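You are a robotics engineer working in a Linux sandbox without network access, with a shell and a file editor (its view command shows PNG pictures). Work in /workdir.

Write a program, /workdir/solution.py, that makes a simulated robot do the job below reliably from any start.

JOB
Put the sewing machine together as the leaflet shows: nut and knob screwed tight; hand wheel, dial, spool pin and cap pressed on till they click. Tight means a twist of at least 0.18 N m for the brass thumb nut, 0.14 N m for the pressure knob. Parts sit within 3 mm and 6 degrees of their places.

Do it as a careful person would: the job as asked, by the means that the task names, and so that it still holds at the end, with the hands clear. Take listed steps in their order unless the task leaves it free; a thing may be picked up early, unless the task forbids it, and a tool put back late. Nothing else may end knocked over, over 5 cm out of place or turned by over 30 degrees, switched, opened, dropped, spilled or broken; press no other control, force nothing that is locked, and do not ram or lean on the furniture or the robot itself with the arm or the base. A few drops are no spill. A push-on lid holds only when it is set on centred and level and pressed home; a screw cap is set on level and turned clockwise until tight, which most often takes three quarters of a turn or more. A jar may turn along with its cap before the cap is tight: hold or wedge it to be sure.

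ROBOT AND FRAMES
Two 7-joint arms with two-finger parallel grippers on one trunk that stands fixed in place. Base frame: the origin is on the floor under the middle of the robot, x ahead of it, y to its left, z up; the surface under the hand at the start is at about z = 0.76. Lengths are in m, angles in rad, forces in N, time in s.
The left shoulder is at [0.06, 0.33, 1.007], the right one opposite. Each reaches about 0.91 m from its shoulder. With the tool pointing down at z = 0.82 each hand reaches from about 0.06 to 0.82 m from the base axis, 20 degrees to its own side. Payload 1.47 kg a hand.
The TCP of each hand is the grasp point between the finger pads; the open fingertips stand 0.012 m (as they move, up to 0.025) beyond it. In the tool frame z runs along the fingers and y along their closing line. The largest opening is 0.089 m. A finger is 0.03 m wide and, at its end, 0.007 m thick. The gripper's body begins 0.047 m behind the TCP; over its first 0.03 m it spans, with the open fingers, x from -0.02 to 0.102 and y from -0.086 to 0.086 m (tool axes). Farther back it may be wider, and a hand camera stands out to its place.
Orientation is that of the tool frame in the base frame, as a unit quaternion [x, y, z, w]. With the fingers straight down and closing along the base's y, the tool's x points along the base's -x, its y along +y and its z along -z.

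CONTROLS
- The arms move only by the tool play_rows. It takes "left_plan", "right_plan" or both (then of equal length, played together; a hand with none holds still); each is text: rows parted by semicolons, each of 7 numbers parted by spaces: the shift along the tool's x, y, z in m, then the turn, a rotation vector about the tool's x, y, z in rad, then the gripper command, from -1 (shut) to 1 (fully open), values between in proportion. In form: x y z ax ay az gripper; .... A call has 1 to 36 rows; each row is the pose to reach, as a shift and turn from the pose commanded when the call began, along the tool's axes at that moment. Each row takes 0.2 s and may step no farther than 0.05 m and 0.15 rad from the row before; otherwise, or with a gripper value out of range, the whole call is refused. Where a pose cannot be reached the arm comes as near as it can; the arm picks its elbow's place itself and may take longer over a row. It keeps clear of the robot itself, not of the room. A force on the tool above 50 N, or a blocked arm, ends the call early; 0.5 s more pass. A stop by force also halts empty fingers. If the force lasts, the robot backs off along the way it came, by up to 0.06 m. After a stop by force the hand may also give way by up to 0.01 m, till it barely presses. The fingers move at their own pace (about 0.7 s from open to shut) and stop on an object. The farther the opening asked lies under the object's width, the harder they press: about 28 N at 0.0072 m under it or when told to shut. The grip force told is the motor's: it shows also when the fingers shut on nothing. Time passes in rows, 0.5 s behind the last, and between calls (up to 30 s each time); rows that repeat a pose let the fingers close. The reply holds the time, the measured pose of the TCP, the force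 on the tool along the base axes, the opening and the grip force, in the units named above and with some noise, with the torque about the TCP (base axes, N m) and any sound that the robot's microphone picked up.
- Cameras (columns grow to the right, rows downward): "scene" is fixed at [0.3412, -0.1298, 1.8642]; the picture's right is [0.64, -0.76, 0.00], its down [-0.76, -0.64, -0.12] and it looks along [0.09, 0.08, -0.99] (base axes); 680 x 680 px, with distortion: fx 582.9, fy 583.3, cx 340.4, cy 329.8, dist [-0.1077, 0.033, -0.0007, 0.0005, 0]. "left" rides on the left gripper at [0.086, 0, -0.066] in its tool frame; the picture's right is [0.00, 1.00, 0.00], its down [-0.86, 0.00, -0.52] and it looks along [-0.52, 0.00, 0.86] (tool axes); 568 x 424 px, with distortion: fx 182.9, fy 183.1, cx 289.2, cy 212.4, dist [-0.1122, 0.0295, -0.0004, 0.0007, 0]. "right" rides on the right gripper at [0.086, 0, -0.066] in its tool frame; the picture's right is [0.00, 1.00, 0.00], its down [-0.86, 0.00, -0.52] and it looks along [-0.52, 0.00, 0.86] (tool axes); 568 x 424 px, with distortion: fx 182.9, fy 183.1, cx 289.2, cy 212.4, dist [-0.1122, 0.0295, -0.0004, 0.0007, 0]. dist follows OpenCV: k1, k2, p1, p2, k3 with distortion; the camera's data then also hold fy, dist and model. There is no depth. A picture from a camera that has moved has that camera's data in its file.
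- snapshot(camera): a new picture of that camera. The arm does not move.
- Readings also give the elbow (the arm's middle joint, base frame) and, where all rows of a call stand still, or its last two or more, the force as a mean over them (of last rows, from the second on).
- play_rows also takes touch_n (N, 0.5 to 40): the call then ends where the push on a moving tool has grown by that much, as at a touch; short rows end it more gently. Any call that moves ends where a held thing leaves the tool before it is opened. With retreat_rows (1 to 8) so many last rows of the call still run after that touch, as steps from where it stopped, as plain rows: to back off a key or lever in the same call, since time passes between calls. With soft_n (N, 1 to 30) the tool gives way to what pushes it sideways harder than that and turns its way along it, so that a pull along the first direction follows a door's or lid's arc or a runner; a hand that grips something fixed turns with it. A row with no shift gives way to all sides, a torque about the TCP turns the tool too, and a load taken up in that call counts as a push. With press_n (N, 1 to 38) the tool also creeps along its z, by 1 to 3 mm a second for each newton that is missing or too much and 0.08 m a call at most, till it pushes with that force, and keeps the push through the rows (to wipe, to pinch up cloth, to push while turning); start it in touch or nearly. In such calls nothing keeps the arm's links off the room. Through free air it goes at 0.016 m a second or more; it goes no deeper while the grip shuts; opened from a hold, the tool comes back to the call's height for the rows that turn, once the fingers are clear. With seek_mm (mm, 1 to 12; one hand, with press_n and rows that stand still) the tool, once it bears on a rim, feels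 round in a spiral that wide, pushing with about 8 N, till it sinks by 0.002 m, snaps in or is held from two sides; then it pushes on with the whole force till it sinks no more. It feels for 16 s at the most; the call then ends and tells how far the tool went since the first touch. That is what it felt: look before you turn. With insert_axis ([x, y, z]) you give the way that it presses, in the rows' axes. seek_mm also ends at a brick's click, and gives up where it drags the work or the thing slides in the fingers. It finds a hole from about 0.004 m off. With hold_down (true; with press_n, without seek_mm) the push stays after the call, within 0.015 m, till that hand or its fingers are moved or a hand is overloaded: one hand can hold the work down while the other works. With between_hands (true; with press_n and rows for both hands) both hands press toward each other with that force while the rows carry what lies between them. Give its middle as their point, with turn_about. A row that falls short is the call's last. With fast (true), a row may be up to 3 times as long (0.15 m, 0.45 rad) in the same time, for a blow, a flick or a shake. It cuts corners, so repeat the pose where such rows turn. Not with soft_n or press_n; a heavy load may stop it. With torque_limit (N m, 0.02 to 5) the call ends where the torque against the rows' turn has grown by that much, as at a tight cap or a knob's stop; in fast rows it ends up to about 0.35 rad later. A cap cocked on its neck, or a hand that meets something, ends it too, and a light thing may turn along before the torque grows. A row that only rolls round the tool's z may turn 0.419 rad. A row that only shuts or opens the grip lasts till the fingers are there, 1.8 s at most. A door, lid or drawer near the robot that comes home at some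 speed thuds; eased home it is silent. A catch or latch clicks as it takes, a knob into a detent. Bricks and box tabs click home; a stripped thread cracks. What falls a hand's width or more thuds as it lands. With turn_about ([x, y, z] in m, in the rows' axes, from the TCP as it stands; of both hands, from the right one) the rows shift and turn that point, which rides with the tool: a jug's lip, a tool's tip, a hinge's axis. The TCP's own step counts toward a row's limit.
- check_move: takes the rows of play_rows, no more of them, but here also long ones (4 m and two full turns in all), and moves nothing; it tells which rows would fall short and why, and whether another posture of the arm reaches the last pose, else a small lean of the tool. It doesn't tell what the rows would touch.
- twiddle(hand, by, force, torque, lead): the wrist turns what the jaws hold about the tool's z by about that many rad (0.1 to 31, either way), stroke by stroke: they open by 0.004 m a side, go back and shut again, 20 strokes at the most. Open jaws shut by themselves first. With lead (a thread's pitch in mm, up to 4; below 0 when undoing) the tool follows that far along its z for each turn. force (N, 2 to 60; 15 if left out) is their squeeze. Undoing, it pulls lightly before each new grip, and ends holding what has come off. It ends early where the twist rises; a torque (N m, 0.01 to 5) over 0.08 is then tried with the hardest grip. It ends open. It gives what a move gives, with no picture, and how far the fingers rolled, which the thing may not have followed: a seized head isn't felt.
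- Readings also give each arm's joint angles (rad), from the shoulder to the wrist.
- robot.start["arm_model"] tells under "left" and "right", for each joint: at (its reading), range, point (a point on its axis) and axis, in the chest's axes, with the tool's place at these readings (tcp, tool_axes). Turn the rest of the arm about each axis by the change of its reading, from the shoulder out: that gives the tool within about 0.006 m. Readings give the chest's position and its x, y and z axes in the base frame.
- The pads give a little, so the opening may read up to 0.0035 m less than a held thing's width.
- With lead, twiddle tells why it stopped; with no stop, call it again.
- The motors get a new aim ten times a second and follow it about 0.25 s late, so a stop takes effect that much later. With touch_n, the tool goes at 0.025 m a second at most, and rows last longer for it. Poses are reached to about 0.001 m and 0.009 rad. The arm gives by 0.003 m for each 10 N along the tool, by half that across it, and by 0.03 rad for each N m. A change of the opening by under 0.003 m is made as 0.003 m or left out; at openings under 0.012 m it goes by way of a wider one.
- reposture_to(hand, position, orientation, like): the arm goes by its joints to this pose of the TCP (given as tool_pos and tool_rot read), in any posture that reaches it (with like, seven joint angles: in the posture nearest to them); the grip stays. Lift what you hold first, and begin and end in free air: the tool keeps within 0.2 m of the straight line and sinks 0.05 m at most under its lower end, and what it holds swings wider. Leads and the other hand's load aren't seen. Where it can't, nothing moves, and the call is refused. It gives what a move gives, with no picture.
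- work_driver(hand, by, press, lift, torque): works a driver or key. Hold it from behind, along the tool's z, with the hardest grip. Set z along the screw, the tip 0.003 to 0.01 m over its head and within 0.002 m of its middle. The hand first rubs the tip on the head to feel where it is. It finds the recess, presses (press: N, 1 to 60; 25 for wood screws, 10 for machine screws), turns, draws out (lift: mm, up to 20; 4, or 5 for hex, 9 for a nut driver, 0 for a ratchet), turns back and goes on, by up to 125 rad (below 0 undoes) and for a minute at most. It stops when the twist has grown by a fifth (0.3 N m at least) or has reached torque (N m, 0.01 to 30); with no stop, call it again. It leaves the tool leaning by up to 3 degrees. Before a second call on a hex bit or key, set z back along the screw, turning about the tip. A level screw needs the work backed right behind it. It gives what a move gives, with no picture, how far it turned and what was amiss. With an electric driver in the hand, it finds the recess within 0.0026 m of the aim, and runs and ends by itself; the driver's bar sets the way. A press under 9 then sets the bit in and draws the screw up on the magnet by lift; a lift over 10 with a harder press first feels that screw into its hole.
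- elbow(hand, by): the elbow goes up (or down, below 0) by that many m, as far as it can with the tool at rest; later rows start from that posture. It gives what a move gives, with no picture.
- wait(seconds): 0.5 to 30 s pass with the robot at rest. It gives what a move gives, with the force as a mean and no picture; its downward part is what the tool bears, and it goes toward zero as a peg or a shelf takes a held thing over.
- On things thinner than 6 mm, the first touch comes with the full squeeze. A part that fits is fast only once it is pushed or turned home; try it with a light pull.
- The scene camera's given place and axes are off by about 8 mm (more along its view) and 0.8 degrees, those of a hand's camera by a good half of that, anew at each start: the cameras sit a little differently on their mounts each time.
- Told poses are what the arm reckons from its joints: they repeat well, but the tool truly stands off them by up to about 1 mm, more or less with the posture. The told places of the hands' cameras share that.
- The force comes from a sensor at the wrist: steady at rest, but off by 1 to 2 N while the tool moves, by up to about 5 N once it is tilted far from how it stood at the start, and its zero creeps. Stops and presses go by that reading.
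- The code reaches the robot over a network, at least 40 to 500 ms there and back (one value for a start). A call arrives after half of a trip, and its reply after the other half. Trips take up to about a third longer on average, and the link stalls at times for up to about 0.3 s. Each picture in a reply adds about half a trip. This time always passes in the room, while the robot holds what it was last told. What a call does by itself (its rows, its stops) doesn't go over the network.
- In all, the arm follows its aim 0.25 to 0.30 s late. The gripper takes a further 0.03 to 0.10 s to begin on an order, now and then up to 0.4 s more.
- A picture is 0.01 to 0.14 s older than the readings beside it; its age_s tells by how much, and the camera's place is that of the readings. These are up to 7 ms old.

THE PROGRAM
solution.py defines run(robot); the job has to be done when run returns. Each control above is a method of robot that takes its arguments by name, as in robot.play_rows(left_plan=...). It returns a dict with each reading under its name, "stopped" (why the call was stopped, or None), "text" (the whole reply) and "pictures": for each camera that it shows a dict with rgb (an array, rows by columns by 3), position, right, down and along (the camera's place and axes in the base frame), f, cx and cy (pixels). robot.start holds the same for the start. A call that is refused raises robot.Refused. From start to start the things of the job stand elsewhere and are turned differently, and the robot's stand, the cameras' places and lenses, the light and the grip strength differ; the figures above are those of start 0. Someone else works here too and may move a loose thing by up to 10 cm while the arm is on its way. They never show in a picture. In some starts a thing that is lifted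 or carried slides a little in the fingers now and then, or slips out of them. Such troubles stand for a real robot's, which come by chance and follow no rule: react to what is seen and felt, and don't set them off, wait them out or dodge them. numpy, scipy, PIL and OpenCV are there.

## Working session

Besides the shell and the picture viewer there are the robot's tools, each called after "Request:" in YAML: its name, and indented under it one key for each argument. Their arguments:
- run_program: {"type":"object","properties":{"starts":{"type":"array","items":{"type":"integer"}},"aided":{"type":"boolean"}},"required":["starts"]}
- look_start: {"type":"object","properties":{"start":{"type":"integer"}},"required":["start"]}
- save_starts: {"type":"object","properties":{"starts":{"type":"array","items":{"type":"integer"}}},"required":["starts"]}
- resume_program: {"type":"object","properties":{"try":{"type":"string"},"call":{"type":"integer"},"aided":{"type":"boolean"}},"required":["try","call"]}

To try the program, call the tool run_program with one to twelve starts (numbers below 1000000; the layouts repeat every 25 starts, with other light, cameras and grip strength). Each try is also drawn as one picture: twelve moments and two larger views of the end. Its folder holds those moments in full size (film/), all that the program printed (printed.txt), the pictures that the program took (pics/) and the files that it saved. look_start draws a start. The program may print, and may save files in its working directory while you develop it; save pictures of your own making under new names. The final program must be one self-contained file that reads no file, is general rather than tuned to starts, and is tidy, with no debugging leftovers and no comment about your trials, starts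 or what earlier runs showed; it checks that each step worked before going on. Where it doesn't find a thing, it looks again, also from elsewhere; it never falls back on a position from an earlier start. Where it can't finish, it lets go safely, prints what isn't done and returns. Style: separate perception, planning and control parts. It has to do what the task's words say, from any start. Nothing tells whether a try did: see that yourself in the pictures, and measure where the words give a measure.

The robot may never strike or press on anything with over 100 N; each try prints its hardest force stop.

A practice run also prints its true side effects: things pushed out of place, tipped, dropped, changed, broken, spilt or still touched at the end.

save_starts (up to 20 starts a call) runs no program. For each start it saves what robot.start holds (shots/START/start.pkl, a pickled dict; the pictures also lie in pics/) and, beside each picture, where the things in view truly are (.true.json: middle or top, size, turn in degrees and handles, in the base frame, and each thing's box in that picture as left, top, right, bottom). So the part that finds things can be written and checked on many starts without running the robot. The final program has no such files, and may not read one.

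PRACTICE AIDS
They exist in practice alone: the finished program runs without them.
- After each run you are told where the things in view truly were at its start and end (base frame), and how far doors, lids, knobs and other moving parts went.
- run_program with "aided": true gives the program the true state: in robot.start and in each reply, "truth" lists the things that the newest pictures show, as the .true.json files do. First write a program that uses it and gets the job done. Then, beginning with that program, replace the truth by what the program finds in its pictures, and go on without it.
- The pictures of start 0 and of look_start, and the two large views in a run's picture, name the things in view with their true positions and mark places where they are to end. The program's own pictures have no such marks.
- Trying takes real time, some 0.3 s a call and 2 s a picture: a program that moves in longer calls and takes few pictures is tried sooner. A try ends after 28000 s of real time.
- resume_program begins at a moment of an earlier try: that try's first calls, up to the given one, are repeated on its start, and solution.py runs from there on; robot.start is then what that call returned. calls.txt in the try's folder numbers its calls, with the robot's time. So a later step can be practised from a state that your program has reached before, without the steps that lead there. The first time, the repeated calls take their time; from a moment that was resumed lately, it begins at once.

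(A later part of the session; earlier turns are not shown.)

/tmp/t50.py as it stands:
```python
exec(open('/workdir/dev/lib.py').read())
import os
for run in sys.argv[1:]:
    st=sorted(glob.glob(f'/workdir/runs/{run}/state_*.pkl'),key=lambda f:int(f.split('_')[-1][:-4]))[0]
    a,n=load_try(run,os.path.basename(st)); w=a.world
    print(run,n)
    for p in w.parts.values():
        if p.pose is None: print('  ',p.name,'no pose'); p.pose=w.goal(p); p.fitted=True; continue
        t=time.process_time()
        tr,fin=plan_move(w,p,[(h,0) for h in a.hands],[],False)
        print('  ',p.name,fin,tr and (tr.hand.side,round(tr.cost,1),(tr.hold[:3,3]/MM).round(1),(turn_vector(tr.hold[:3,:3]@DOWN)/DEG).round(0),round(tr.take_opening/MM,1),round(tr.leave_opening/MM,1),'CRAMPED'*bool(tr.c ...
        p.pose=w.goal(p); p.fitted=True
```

```bash
cd /workdir; cat dev/p1_kit.py
```

```text
# The kit's frame lies on the board under the middle of the bed.  A part's frame lies in the face
# on which it is seated, and the part goes home along its own -z.

TABLE_HEIGHT = 0.76
TABLE_EDGE = -0.215
BOARD_THICKNESS = 9 * MM
BED_HEIGHT = 40 * MM


def board_shape():
    """The table, and the board with its rim and the racks that the parts come on."""
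    s = Shape(8.0).box((TABLE_EDGE / MM, 700), (-900, 900), (-60, -9)).box((-170, 170), (-340, 340), (-30, 0))
    s.patch((-160, 160), (-330, 330), 0, "wood", 40).patch((-80, 170), (-150, 150), 0, None)
    for side in (-1, 1):
        s.box(sorted((165 * side, 170 * side)), (-340, 340), (-9, 3))
        s.box((-170, 170), sorted((335 * side, 340 * side)), (-9, 3))
        s.box((-142, -108), (45 * side - 3, 45 * side + 7), (0, 8))
        s.box((96 + 30 * side, 104 + 30 * side), (174, 216), (0, 8))
    s.box((-144, -126), (186, 214), (0, 4)).box((80, 142), (-236, -213), (0, 10))
    s.box((98, 122), (268, 292), (0, 112)).box((98, 122), (-297, -273), (0, 12.6))
    return s.box((103, 163), (29, 49), (0, 76)).cylinder((-125, -200, 0), 8, (0, 8))


def bed_shape():
    s = Shape(3.0).block((-65.1, 65.1), (-135.2, 135.2), (10, 40), "cream", 14.6, 0, (0, 0, 1), False)
    well = (54.9, 115.1)
    s.box((-65, 65), (-127, well[0]), (0, 40)).box((-57, 57), (-135, 0), (0, 40))
    s.box((-60, 60), (well[1], 135), (0, 40)).box((-48, 32), well, (0, 18.4))
    s.box((-65, -54.5), (0, 125), (0, 40)).box((38.5, 65), (0, 125), (0, 40))
    s.box((-56, -48), well, (0, 36)).box((32, 40), well, (0, 36))
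    s.patch((-57, 41), (52, 118), 40, None).patch((-46, 30), (57, 113), 18.4, "hole")
    s.rectangle((-54.5, 38.5), well, 40).rectangle((-48, 32), well, 18.4, 0.3)
    for x in (-48, 32):
        s.line((x, well[0], 36), (x, well[1], 36), weight=0.5)
    s.circle((-26, 85, 23), 19.15).circle((-26, 85, 23), 16.55).cylinder((-26, 85, 0), 19.15, (18, 22))
    for y in (77, 93):
        s.cylinder((14, y, 0), 2.1, (18, 26))
    s.box((-15, 39), (-114, -56), (40, 49.7))
    s.rectangle((-15, 39), (-114, -56), 49.7, 0.3).rectangle((-12, 36), (-111, -59), 49.7, 0.3)
    return s.lathe([(3.95, 52, 0, None), (3.95, 179.5, 1, None), (0, 179.5, 0, None)], (12, -85, 0))


def case_shape():
    return Shape(1.5).lathe([(0, 0, 0, "black"), (14.6, 0, 0.5, None), (15.9, 1.4, 0.5, "black"),
                             (15.9, 9, 1, "black"), (11.05, 9, 1, "black"), (11.05, 2, 0.3, "black"),
                             (0, 2, 0, None)])


def dog_shape():
    s = Shape(1.5).block((-10, 10), (-13.9, 13.9), (0, 12.9), "brass", 1.5, 0.5)
    for y in (-13, 0, 13):
        s.patch((-9.5, 9.5), (y - 1.8, y + 1.8), 15, None)
        s.block((-9, 9), (y - 1.1, y + 1.1), (12.9, 15), "steel", weights=(0, 0, 0.3))
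    for y in (-8, 8):
        s.patch((-3.3, 3.3), (y - 3.3, y + 3.3), 12.9, None)
    for y, (z, up) in ((y, end) for y in (-8, 8) for end in ((12.9, Z), (0, -Z))):
        s.spot((0, y, z), 2.76, up)
    return s


def bobbin_shape():
    s = Shape(1.5).lathe([(3.4, 0, 0, "steel"), (10.1, 0, 1, None), (10.1, 0.8, 0, None),
                          (9.3, 0.8, 0, "pink"), (9.3, 11.2, 0, None), (10.1, 11.2, 0, None),
                          (10.1, 12, 1, "steel"), (3.4, 12, 0, None)])
    return s.spot((0, 0, 12), 2.95).spot((0, 0, 0), 2.95, -Z)


def plate_shape():
    s = Shape(3.0).block((-45.6, 45.6), (-29.1, 29.1), (0, 4.2), "steel", 0.5, 0.5)
    s.block((-35, 3), (-21.9, -12.1), (4.2, 15.7), "steel", weights=(0.5, 1, 0))
    s.block((-35, 3), (-20.7, -13.3), (15.7, 16.7), "steel", weights=(0, 0, 1))
    for y in (-12.5, 0, 12.5):
        s.patch((11, 33), (y - 2, y + 2), 4.2, None).rectangle((12, 32.3), (y - 1.44, y + 1.44), 4.2)
    return s.spot((6, 0, 4.2), 2.0)


def arm_shape():
    s = Shape(3.0).block((-22.2, 22.2), (-24, 156), (76.4, 115.5), "teal", 4.8, 4.8, (0, 0, 1))
    for side in (-1, 1):
        s.line((22.2 * side, 36, 76.4), (22.2 * side, 148.4, 76.4), side * X, -Z, 1.5)
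    s.block((-22.2, 22.2), (-24, 24), (0, 112), "teal", 4.8, 0, (0.3, 1, 0))
    s.block((-28.6, 28.6), (148.4, 192.3), (43, 120.6), "teal", 6.6, 6.6)
    s.patch((-11, 11), (15, 113), 115.5, None)
    s.rectangle((-9.9, 9.9), (16.6, 111.6), 115.5).rectangle((-3.1, 3.1), (16.6, 111.6), 115.5)
    s.spot((0, 0, 115.5), 4.63).spot((-14.3, 170.3, 120.6), 3.75).circle((-14.3, 170.3, 120.6), 5.95)
    s.spot((-22.2, 104.8, 94.5), 3.42, -X).spot((0, -24, 90), 4.4, -Y)
    s.lathe([(2.7, 120.6, 0, None), (2.7, 131.6, 1, None), (0, 131.6, 0, None)], (15.6, 170.2, 0))
    s.lathe([(2.6, 115.5, 0, None), (2.6, 121.3, 0, None), (1, 123.3, 1, None)], (0, 128.1, 0))
    return s.box((-20, 20), (158, 182), (2, 43))


def cover_shape():
    s = Shape(3.0).block((-19.1, 19.1), (-22.1, 142.1), (0, 10), "cream", 8.3)
    s.patch((-8, 8), (90, 106), 10, None)
    for y, radius in ((0, 4.6), (52, 3.17), (128, 3.5)):
        s.patch((-radius, radius), (y - radius, y + radius), 10, None)
        s.spot((0, y, 10), radius).spot((0, y, 0), radius, -Z)
    return s.lathe([(6.9, 10, 0, None), (6.9, 12.9, 1, "steel"), (2.48, 12.9, 0, "steel"),
                    (2.48, 25.2, 0, None), (1.2, 27.2, 1, None), (0, 27.2, 0, None)], (0, 98, 0))


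def knob_shape():
    return Shape(1.5).lathe([(0, 0, 0, "black"), (11.8, 0, 0.5, None), (12.5, 0.7, 0.5, "black"),
                             (12.5, 12.5, 1, "black"), (10.9, 16.3, 1, "black"), (0, 16.3, 0, None)])


def nut_shape():
    s = Shape(1.5).lathe([(4.6, 0, 0, "brass"), (9, 0, 0.5, "brass"), (9, 4.6, 0, "brass"),
                          (13.5, 4.6, 1, "brass"), (13.5, 13.35, 0, None), (12.85, 14, 1, "brass"),
                          (4.6, 14, 0, None)])
    return s.spot((0, 0, 14), 4.1).spot((0, 0, 0), 4.1, -Z)


def bar_shape():
    return Shape(1.5).lathe([(0, -108, 0, None), (0.8, -108, 0.1, None), (0.8, -85, 0, None),
                             (3, -85, 0, "steel"), (3, 0, 0, None), (7, 0, 1, "steel"),
                             (7, 15, 1, None), (5, 17, 1, "steel"), (0, 17, 0, None)])


def pin_shape():
    return Shape(1.5).lathe([(0, -9, 0, None), (1.5, -9, 0.5, None), (2.8, -7, 0, "steel"),
                             (2.8, 0, 0, None), (8, 0, 1, None), (8, 3.5, 1, "steel"),
                             (3.05, 3.5, 0, "steel"), (3.05, 46, 0, None), (2.1, 48, 0, "steel"),
                             (2.1, 55, 0, None), (1, 56.5, 1, None), (0, 56.5, 0, None)])


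def dial_shape():
    return Shape(1.5).lathe([(0, -10.5, 0, None), (1.5, -10.5, 1, None), (3, -8.5, 0, "steel"),
                             (3, 0, 0, "red"), (13.9, 0, 1, "red"), (13.9, 17.3, 0, None),
                             (12.9, 19.3, 1, "red"), (0, 19.3, 0, None)])


def wheel_shape():
    s = Shape(2.0).lathe([(0, -13, 0, None), (2, -13, 1, None), (3.7, -11, 0, "steel"),
                          (3.7, 0, 0, "cream"), (32.9, 0, 1, "cream"), (36, 3, 1, "steel"),
                          (36, 15.1, 1, "cream"), (32.9, 18.1, 1, "cream"), (0, 18.1, 0, None)])
    return s.circle((0, 0, 18.1), 27.9).circle((0, 0, 18.1), 10)


def felt_shape():
    s = Shape(1.5).lathe([(4.2, 0, 0, "green"), (13.9, 0, 1, "green"), (13.9, 4, 1, "green"),
                          (4.2, 4, 0, None)])
    return s.spot((0, 0, 4), 3.6, paint=None).spot((0, 0, 0), 3.6, -Z, None)


def reel_shape():
    s = Shape(1.5).lathe([(5, 0, 0, "pink"), (10.5, 0, 0, None), (12.4, 0, 1, None), (12.4, 2, 0, "pink"),
                          (12.4, 38, 0, None), (12.4, 40, 1, None), (10.5, 40, 0, "pink"), (5, 40, 0, None)])
    for z, up in ((40, Z), (0, -Z)):
        s.spot((0, 0, z), 3.5, up).circle((0, 0, z), 11, up, weight=0.5)
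    return s


def cap_shape():
    s = Shape(1.5).lathe([(3, 0, 0, "white"), (12.05, 0, 1, "white"), (12.05, 8.6, 1, "white"),
                          (10.1, 12, 1, "white"), (0, 12, 0, None)])
    return s.spot((0, 0, 0), 2.4, -Z)


class Grip:
    """Two facing patches by which a part can be held.  In the grip's frame the fingers close
    along y, and the patches span x by z.  A grip with a cost is for a part that has fallen over."""

    def __init__(self, width, z, x=(0, 0), y=0.0, spin=0.0, cost=0.0):
        self.width, self.cost = width * MM, cost
        self.frame = frame((0, y * MM, 0), turn(Z * spin))
        spans = [np.linspace(a, b, min(max(round(2 * (b - a)), 1), 40)) for a, b in (x, z)]
        self.patch = grid(spans[0], [0], spans[1]) * MM


class Part:
    """A piece of the machine: how it looks and is held, where it comes and where it belongs.

    spins: in how many turns about its z it is the same; flips: either end may be up.
    rack: its pose in the kit as packed, if it has one; seat: its pose on its carrier.
    depth: how far it slides to go home; clicks: it is pressed on; twist: what makes it tight;
    thread: the pitch and length of its thread; blends: its empty seat looks much like it.
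    """

    def __init__(self, name, shape, grips, carrier, seat, depth, rack=None, spins=24, flips=False,
                 clicks=False, twist=0.0, thread=(0.0, 0.0), balance=None, blends=False):
        self.name, self.shape, self.grips = name, shape, grips
        self.carrier, self.seat, self.depth, self.rack = carrier, seat, depth * MM, rack
        self.clicks, self.twist, self.flips, self.round = clicks, twist, flips, spins > 2
        self.blends = blends
        self.pitch, self.thread = np.array(thread) * MM
        self.hull = shape.hull()
        self.middle = (self.hull.min(0) + self.hull.max(0)) / 2
        self.radius = np.linalg.norm(self.hull - self.middle, axis=1).max()
        self.balance = self.middle if balance is None else np.array(balance) * MM
        self.spins = np.array([frame(axes=turn(Z * 2 * math.pi * i / spins)) for i in range(spins)])
        girth = np.linalg.norm(self.hull[:, :2], axis=1)
        body = self.hull[girth > 0.7 * girth.max(), 2]
        self.flip = frame((body.min() + body.max()) * Z, turn(Y * math.pi))
        self.small = self.radius < 0.04
        self.stands = self.hull[:, 2].min() > -MM and self.radius < 0.1
        self.on_post = self.round and self.stands and carrier not in ("bed", "bobbin case")
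        self.pivots = self.radius > 0.055
        self.slender = girth.max() < 0.3 * self.radius
        self.pose = None
        self.fast = not (clicks or twist)
        self.handled = self.offered = self.fitted = False


def kit_parts():
    """The parts in the order of the leaflet."""
    by_x = math.pi / 2
    bobbin, bobbin_grips = bobbin_shape(), [Grip(20.2, (0, 12))]
    return [
        Part("bobbin case", case_shape(), [Grip(31.8, (1.5, 9))], "bed", frame_mm((-26, 85, 18.4)), 5,
             blends=True),
        Part("feed dog", dog_shape(), [Grip(27.8, (1, 12.5), (-8, 8)), Grip(20, (1, 12.5), (-12, 12), 0, by_x)],
             "bed", frame_mm((14, 85, 18.4)), 8, spins=2),
        Part("lower bobbin", bobbin, bobbin_grips, "bobbin case", frame_mm((0, 0, 2.4)), 7, flips=True),
        Part("needle plate", plate_shape(), [Grip(10, (5, 15.5), (-34, 2), -17), Grip(58.2, (0, 4.2), (-45, 45), cost=2)],
             "bed", frame_mm((-8, 85, 36)), 4, frame_mm((100, 195, 8)), spins=1),
        Part("machine arm", arm_shape(), [Grip(44.4, (82, 111), (30, 140), 0, by_x), Grip(48, (8, 72), (-18, 18), cost=2)],
             "bed", frame_mm((12, -85, 40)), 139.5, frame_mm((133, -85, 0)), spins=1, balance=(0, 79, 80)),
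        Part("top cover", cover_shape(), [Grip(38.2, (0, 10), (-10, 130), 0, by_x)], "machine arm",
             frame_mm((0, 0, 115.5)), 24, frame_mm((-125, -58, 8)), spins=1),
        Part("brass thumb nut", nut_shape(), [Grip(27, (4.6, 13.3))], "top cover",
             frame_mm((0, 0, 10.3)), 14, twist=0.18, thread=(1.25, 8)),
        Part("pressure knob", knob_shape(), [Grip(25, (1, 12.5))], "machine arm",
             frame_mm((15.6, 170.2, 120.6)), 11, twist=0.14, thread=(1.0, 6)),
        Part("needle bar", bar_shape(), [Grip(14, (0, 15))], "machine arm",
             frame_mm((-14.3, 170.3, 120.6)), 108, frame_mm((110, 280, 112.3)), balance=(0, 0, 0)),
        Part("spool pin", pin_shape(), [Grip(6.1, (5, 16)), Grip(6.1, (14, 45), cost=2)], "top cover", frame_mm((0, 52, 10)), 9,
             frame_mm((110, -285, 13)), clicks=True),
        Part("tension dial", dial_shape(), [Grip(27.8, (0, 17))], "machine arm",
             frame_mm((-22.2, 104.8, 94.5), -X), 10.5, frame_mm((-125.3, 200, 14), -X), clicks=True),
        Part("hand wheel", wheel_shape(), [Grip(72, (3, 15))], "machine arm",
             frame_mm((0, -24, 90), -Y), 13, frame_mm((111, -215.4, 36.3), -Y), clicks=True),
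        Part("winder bobbin", bobbin, bobbin_grips, "top cover", frame_mm((0, 98, 12.9)), 14.3, flips=True),
        Part("felt pad", felt_shape(), [Grip(27.8, (0, 4))], "spool pin", frame_mm((0, 0, 3.5)), 53,
             frame_mm((-125, -200, 8)), flips=True),
        Part("cotton reel", reel_shape(), [Grip(24.8, (2, 38))], "spool pin", frame_mm((0, 0, 7.5)), 49,
             flips=True),
        Part("spool cap", cap_shape(), [Grip(24.1, (0, 8.6))], "spool pin", frame_mm((0, 0, 47.5)), 9,
             clicks=True),
    ]


LENS = frame((0.0863, 0, -0.0666), turn(-Y * math.asin(0.517)) @ turn(Z * math.pi / 2))
FULL_OPENING = 0.089


def finger_reach(width):
    """How far the fingertips stand beyond the TCP; they swing forward as they shut."""
    return math.sqrt(0.055 ** 2 - (width / 2 - 0.0089) ** 2) - 0.0299


@functools.lru_cache(maxsize=None)
def gripper_boxes(width):
    """The hand at an opening in whole millimetres: boxes in the tool frame, each with the
    margin that is to be kept round it."""
    tip, inner = finger_reach(width * MM) / MM, width / 2
    boxes = []
    for side in (-1, 1):
        for x, y, z, margin in ((15, (0, 7), (-13, 0), 0), (15, (0, 12), (-42, -13), 0),
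                                (14, (0, 20), (-58, -42), 1.5), (8, (10, 34), (-70, -50), 3),
                                (8, (25, 50 - 0.2 * inner), (-88, -60), 3)):
            boxes.append(((-x, x), sorted((side * (inner + y[0]), side * (inner + y[1]))),
                          (tip + z[0], tip + z[1]), margin))
    return boxes + [((-22, 37), (-52, 52), (-80, -47), 4), ((-35, 38), (-50, 50), (-200, -80), 5),
                    ((-57, -30), (-18, 18), (-122, -80), 5), ((38, 80), (-8, 8), (-128, -88), 5),
                    ((74, 116), (-16, 16), (-100, -65), 5)]


@functools.lru_cache(maxsize=None)
def gripper_points(width):
    """Points over the hand's surface, with their margins."""
    points, margins = [], []
    for *spans, margin in gripper_boxes(width):
        ranges = [np.linspace(a, b, math.ceil((b - a) / (5 + 1.5 * margin)) + 1) for a, b in spans]
        block = grid(*ranges)
        points.append(block[((block == block.min(0)) | (block == block.max(0))).any(1)])
        margins.append(np.full(len(points[-1]), margin))
    return np.concatenate(points) * MM, np.concatenate(margins) * MM


@functools.lru_cache(maxsize=None)
def gripper_solids(width):
    """What of a hand stands in its own camera's way."""
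    shape = Shape()
    for x, y, z, _ in gripper_boxes(width)[:-2]:
        shape.box(x, y, z, -0.9)
    return shape.solids


class World:
    """What is known of the kit and its parts."""

    def __init__(self):
        self.board, self.bed = board_shape(), bed_shape()
        self.parts = {part.name: part for part in kit_parts()}
        self.kit = None
        self.bed_shift = np.eye(4)

    def pose(self, name):
        return self.kit @ self.bed_shift if name == "bed" else self.parts[name].pose

    def rack_up(self, kit):
        """Notes where the kit lies, and takes it that what is packed on racks is still there."""
        self.kit = kit
        for part in self.parts.values():
            part.pose = None if part.rack is None else kit @ part.rack

    def goal(self, part):
        carrier = self.pose(part.carrier)
        return None if carrier is None else carrier @ part.seat

    def part_solids(self, *left_out):
        return sum((part.shape.solids.at(part.pose) for part in self.parts.values()
                    if part.pose is not None and part.name not in left_out), Solids())

    def solids(self, *left_out):
        bed = Solids() if "bed" in left_out else self.bed.solids.at(self.pose("bed"))
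        return self.board.solids.at(self.kit) + bed + self.part_solids(*left_out)

    def floor(self, points):
        """The height of what a loose part would lie on at these places."""
        solids = self.board.solids.at(self.kit) + self.bed.solids.at(self.pose("bed"))
        low = solids.poses[:, 2, 3] + solids.halves[:, 2] < self.kit[2, 3] + BED_HEIGHT + MM
        return np.maximum(solids.subset(low).heights(points), self.kit[2, 3] - BOARD_THICKNESS)

    def over_bed(self, points):
        return (np.abs(carry(inverse(self.pose("bed")), points)[..., :2]) < np.abs(self.bed.skin[:, :2]).max(0)).all(-1)

    def allows(self, part, pose):
        """Whether a part could be there: over the table, not sunk into it or the kit, and on
        the bed only if the robot has had it."""
        local = inverse(self.kit) @ pose
        return (carry(local, part.middle)[0] > TABLE_EDGE
                and (part.handled or not self.over_bed(carry(pose, part.middle)))
                and self.board.solids.clearance(carry(local, part.hull[::5])).min() > -5 * MM)

    def carriers(self, part):
        """The names of all that the part is built on, down to the bed."""
        return ["bed"] if part.carrier == "bed" else [part.carrier] + self.carriers(self.parts[part.carrier])

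    def riders(self, name):
        return [part for part in self.parts.values() if part.fitted and name in self.carriers(part)]

    def assembly(self, name):
        """The bed or a part with all that has been fitted to it, as one shape."""
        shape = self.bed if name == "bed" else self.parts[name].shape
        for part in self.riders(name):
            shape = shape.joined(part.shape, inverse(self.pose(name)) @ part.pose)
        return shape

    def move(self, name, pose):
        """Notes a new pose of the bed or a part; what is fitted to it goes along."""
        change = pose @ inverse(self.pose(name))
        for part in self.riders(name):
            part.pose = change @ part.pose
        if name == "bed":
            self.bed_shift = inverse(self.kit) @ pose
        else:
            self.parts[name].pose = pose

    def at_seat(self, part, pose):
        goal = self.goal(part)
        return goal is not None and np.linalg.norm(carry(pose, part.middle) - carry(goal, part.middle)) < 5 * MM

    def at_rack(self, part, pose):
        return part.rack is not None and np.linalg.norm((pose - self.kit @ part.rack)[:3, 3]) < 5 * MM

    def seat_offset(self, part):
        """How far the part lies beside the axis of its seat, and how far before the seat."""
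        offset = carry(inverse(self.goal(part)), part.pose[:3, 3])
        return np.linalg.norm(offset[:2]), offset[2]
```

```bash
cd /workdir; export OMP_NUM_THREADS=1; (python /tmp/t50.py 021_start103 021_start106 > /tmp/o1.txt 2>&1 &) ; python /tmp/t50.py 020_start76 021_start110 > /tmp/o2.txt 2>&1; sleep 20; cat /tmp/o1.txt /tmp/o2.txt
```

```text
021_start103 57
   bobbin case True ('left', np.float64(6.2), array([-0. ,  0. , 29.7]), array([0., 0., 0.]), np.float64(43.8), np.float64(33.0), 'CRAMPED') 9.2
   feed dog True ('left', np.float64(1.3), array([ 0. ,  0. , 29.9]), array([0., 0., 0.]), np.float64(41.8), np.float64(30.8), '') 7.5
   lower bobbin True ('left', np.float64(2.9), array([-0. ,  0. , 33.1]), array([0., 0., 0.]), np.float64(34.2), np.float64(26.2), '') 3.0
   needle plate True ('left', np.float64(0.4), array([-12., -17.,  33.]), array([  0.,   0., 180.]), np.float64(24.0), np.float64(20.0), '') 4.8
   machine arm True ('left', np.float64(0.0), array([ 0. , 79. , 96.5]), array([ 0.,  0., 90.]), np.float64(58.4), np.float64(54.4), '') 3.5
   top cover True ('left', np.float64(0.4), array([ 0. , 60. , 26.6]), array([ 0.,  0., 90.]), np.float64(52.2), np.float64(48.2), '') 2.4
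   brass thumb nut True ('left', np.float64(0.7), array([-0. ,  0. , 29.2]), array([0., 0., 0.]), np.float64(41.0), np.float64(37.0), '') 1.6
   pressure knob False ('left', np.float64(2.3), array([-2.1,  0. , 31.6]), array([  0., -15.,   0.]), np.float64(39.0), np.float64(35.0), '') 5.2
   needle bar True ('left', np.float64(0.5), array([ 0. ,  0. , 29.1]), array([0., 0., 0.]), np.float64(28.0), np.float64(24.0), '') 3.4
   spool pin True ('right', np.float64(0.4), array([ 0. ,  0. , 29.8]), array([0., 0., 0.]), np.float64(20.1), np.float64(16.1), '') 6.6
   tension dial True ('right', np.float64(0.8), array([18.9,  0. , 16.4]), array([ 0., 90.,  0.]), np.float64(41.8), np.float64(37.8), '') 2.2
   hand wheel True ('right', np.float64(0.3), array([10.5,  0. , 10.6]), array([ 0., 90.,  0.]), np.float64(86.0), np.float64(82.0), '') 4.6
   winder bobbin True ('left', np.float64(0.7), array([-0. ,  0. , 28.1]), array([0., 0., 0.]), np.float64(34.2), np.float64(30.2), '') 3.3
   felt pad True ('left', np.float64(1.7), array([ -0. ,   0. , -19.9]), array([  -0., -180.,   -0.]), np.float64(41.8), np.float64(37.8), '') 3.1
   cotton reel True ('right', np.float64(0.1), array([ 0.,  0., 33.]), array([0., 0., 0.]), np.float64(38.8), np.float64(34.8), '') 6.3
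   spool cap True ('left', np.float64(1.5), array([-0. ,  0. , 27.6]), array([0., 0., 0.]), np.float64(38.1), np.float64(34.1), '') 2.1
021_start106 58
   bobbin case True ('right', np.float64(6.2), array([-0. ,  0. , 29.7]), array([0., 0., 0.]), np.float64(45.8), np.float64(33.0), 'CRAMPED') 5.2
   feed dog True ('left', np.float64(1.2), array([-3.1,  0. , 30.7]), array([ 0., -7.,  0.]), np.float64(41.8), np.float64(30.8), '') 7.2
   lower bobbin True ('left', np.float64(2.9), array([ -0. ,   0. , -21.1]), array([  -0., -180.,   -0.]), np.float64(34.2), np.float64(26.2), '') 2.8
   needle plate True ('left', np.float64(0.4), array([-12., -17.,  33.]), array([  0.,   0., 180.]), np.float64(24.0), np.float64(20.0), '') 6.9
   machine arm True ('right', np.float64(1.0), array([  0. ,  80. , 102.9]), array([ 6., -6., 90.]), np.float64(58.4), np.float64(54.4), '') 4.8
   top cover True ('right', np.float64(0.4), array([ 0. , 60. , 26.6]), array([ -0.,  -0., -90.]), np.float64(52.2), np.float64(48.2), '') 1.5
   brass thumb nut True ('right', np.float64(0.6), array([-0. ,  0. , 29.2]), array([0., 0., 0.]), np.float64(41.0), np.float64(37.0), '') 1.1
   pressure knob True ('left', np.float64(1.2), array([-0. ,  0. , 31.5]), array([0., 0., 0.]), np.float64(39.0), np.float64(35.0), '') 0.9
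   needle bar True ('left', np.float64(1.0), array([ 0. ,  0. , 29.1]), array([0., 0., 0.]), np.float64(28.0), np.float64(24.0), '') 2.4
   spool pin True ('right', np.float64(0.5), array([ 0. ,  0. , 29.8]), array([0., 0., 0.]), np.float64(20.1), np.float64(16.1), '') 4.6
   tension dial True ('right', np.float64(1.2), array([-20.9,   0. ,  16.4]), array([ -0., -90.,  -0.]), np.float64(41.8), np.float64(30.8), '') 2.6
   hand wheel True ('right', np.float64(0.3), array([10.5,  0. , 10.6]), array([ 0., 90.,  0.]), np.float64(86.0), np.float64(82.0), '') 4.2
   winder bobbin True ('right', np.float64(0.7), array([-0. ,  0. , 28.1]), array([0., 0., 0.]), np.float64(34.2), np.float64(30.2), '') 3.2
   felt pad True ('right', np.float64(1.7), array([ -0. ,   0. , -19.9]), array([  -0., -180.,   -0.]), np.float64(41.8), np.float64(37.8), '') 3.0
   cotton reel True ('right', np.float64(0.1), array([ 0.,  0., 33.]), array([0., 0., 0.]), np.float64(38.8), np.float64(34.8), '') 6.3
   spool cap True ('right', np.float64(2.1), array([-8. ,  0. , 27.6]), array([0., 0., 0.]), np.float64(38.1), np.float64(34.1), '') 2.9
020_start76 58
   bobbin case True ('left', np.float64(7.8), array([ 0.6,  0. , 30.7]), array([ 0., -7.,  0.]), np.float64(45.8), np.float64(33.0), 'CRAMPED') 5.6
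   feed dog True ('left', np.float64(1.2), array([ 3.1,  0. , 30.7]), array([0., 7., 0.]), np.float64(41.8), np.float64(30.8), '') 8.7
   lower bobbin True ('left', np.float64(2.9), array([ -0. ,   0. , -21.1]), array([  -0., -180.,   -0.]), np.float64(34.2), np.float64(26.2), '') 2.4
   needle plate True ('left', np.float64(1.9), array([-15.5, -17. ,  34. ]), array([ 0., -7.,  0.]), np.float64(24.0), np.float64(20.0), '') 6.8
   machine arm True ('left', np.float64(0.0), array([ 0. , 79. , 96.5]), array([ -0.,  -0., -90.]), np.float64(58.4), np.float64(54.4), '') 5.7
   top cover True ('right', np.float64(0.4), array([ 0. , 60. , 26.6]), array([ -0.,  -0., -90.]), np.float64(52.2), np.float64(48.2), '') 2.2
   brass thumb nut True ('left', np.float64(0.7), array([-0. ,  0. , 29.2]), array([0., 0., 0.]), np.float64(41.0), np.float64(37.0), '') 1.5
   pressure knob True ('left', np.float64(1.8), array([-0. ,  0. , 31.5]), array([0., 0., 0.]), np.float64(39.0), np.float64(35.0), '') 1.6
   needle bar True ('left', np.float64(0.6), array([ 0. ,  0. , 29.1]), array([0., 0., 0.]), np.float64(28.0), np.float64(24.0), '') 3.9
   spool pin True ('right', np.float64(0.5), array([ 0. ,  0. , 29.8]), array([0., 0., 0.]), np.float64(20.1), np.float64(16.1), '') 7.3
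   tension dial True ('left', np.float64(1.6), array([-20.9,   0. ,  16.4]), array([ -0., -90.,  -0.]), np.float64(41.8), np.float64(30.8), '') 3.2
   hand wheel True ('right', np.float64(0.3), array([10.5,  0. , 10.6]), array([ 0., 90.,  0.]), np.float64(86.0), np.float64(82.0), '') 4.5
   winder bobbin False ('left', np.float64(9.9), array([22.5,  0. , 14. ]), array([ 0., 90.,  0.]), np.float64(26.2), np.float64(30.2), '') 29.6
   felt pad True ('right', np.float64(1.8), array([-0. ,  0. , 23.9]), array([0., 0., 0.]), np.float64(41.8), np.float64(37.8), '') 2.6
   cotton reel True ('right', np.float64(0.1), array([ 0.,  0., 39.]), array([0., 0., 0.]), np.float64(38.8), np.float64(34.8), '') 6.1
   spool cap True ('left', np.float64(1.7), array([-0. ,  0. , 27.6]), array([0., 0., 0.]), np.float64(38.1), np.float64(34.1), '') 2.8
021_start110 58
   bobbin case True ('left', np.float64(6.2), array([-0. ,  0. , 29.7]), array([0., 0., 0.]), np.float64(45.8), np.float64(33.0), 'CRAMPED') 26.0
   feed dog True ('right', np.float64(1.6), array([-11. ,   0. ,  29.6]), array([-12.,   0., 180.]), np.float64(41.8), np.float64(30.8), '') 9.3
   lower bobbin True ('left', np.float64(11.7), array([ -9.9,   0. , -23. ]), array([  -0., -128.,   -0.]), np.float64(34.2), np.float64(26.2), '') 4.8
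   needle plate True ('left', np.float64(0.4), array([-12., -17.,  33.]), array([  0.,   0., 180.]), np.float64(24.0), np.float64(20.0), '') 6.4
   machine arm True ('right', np.float64(1.7), array([  0. ,  79. , 110.9]), array([ 6., -6., 90.]), np.float64(58.4), np.float64(54.4), '') 5.9
   top cover True ('right', np.float64(0.4), array([ 0. , 60. , 26.6]), array([ -0.,  -0., -90.]), np.float64(52.2), np.float64(48.2), '') 1.9
   brass thumb nut True ('right', np.float64(0.6), array([-0. ,  0. , 29.2]), array([0., 0., 0.]), np.float64(41.0), np.float64(37.0), '') 1.3
   pressure knob True ('left', np.float64(1.1), array([-0. ,  0. , 31.5]), array([0., 0., 0.]), np.float64(39.0), np.float64(35.0), '') 1.4
   needle bar True ('left', np.float64(0.5), array([ 0. ,  0. , 29.1]), array([0., 0., 0.]), np.float64(28.0), np.float64(24.0), '') 3.7
   spool pin True ('right', np.float64(0.5), array([ 0. ,  0. , 29.8]), array([0., 0., 0.]), np.float64(20.1), np.float64(16.1), '') 6.7
   tension dial True ('right', np.float64(1.0), array([18.9,  0. , 16.4]), array([ 0., 90.,  0.]), np.float64(41.8), np.float64(37.8), '') 3.4
   hand wheel True ('right', np.float64(0.3), array([10.5,  0. , 10.6]), array([ 0., 90.,  0.]), np.float64(86.0), np.float64(82.0), '') 5.0
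   winder bobbin no pose
   felt pad True ('right', np.float64(1.7), array([-0. ,  0. , 23.9]), array([0., 0., 0.]), np.float64(41.8), np.float64(37.8), '') 3.2
   cotton reel True ('right', np.float64(0.2), array([ 0.,  0., 39.]), array([0., 0., 0.]), np.float64(38.8), np.float64(34.8), '') 6.8
   spool cap True ('right', np.float64(1.6), array([-0. ,  0. , 27.6]), array([0., 0., 0.]), np.float64(38.1), np.float64(34.1), '') 3.1
```

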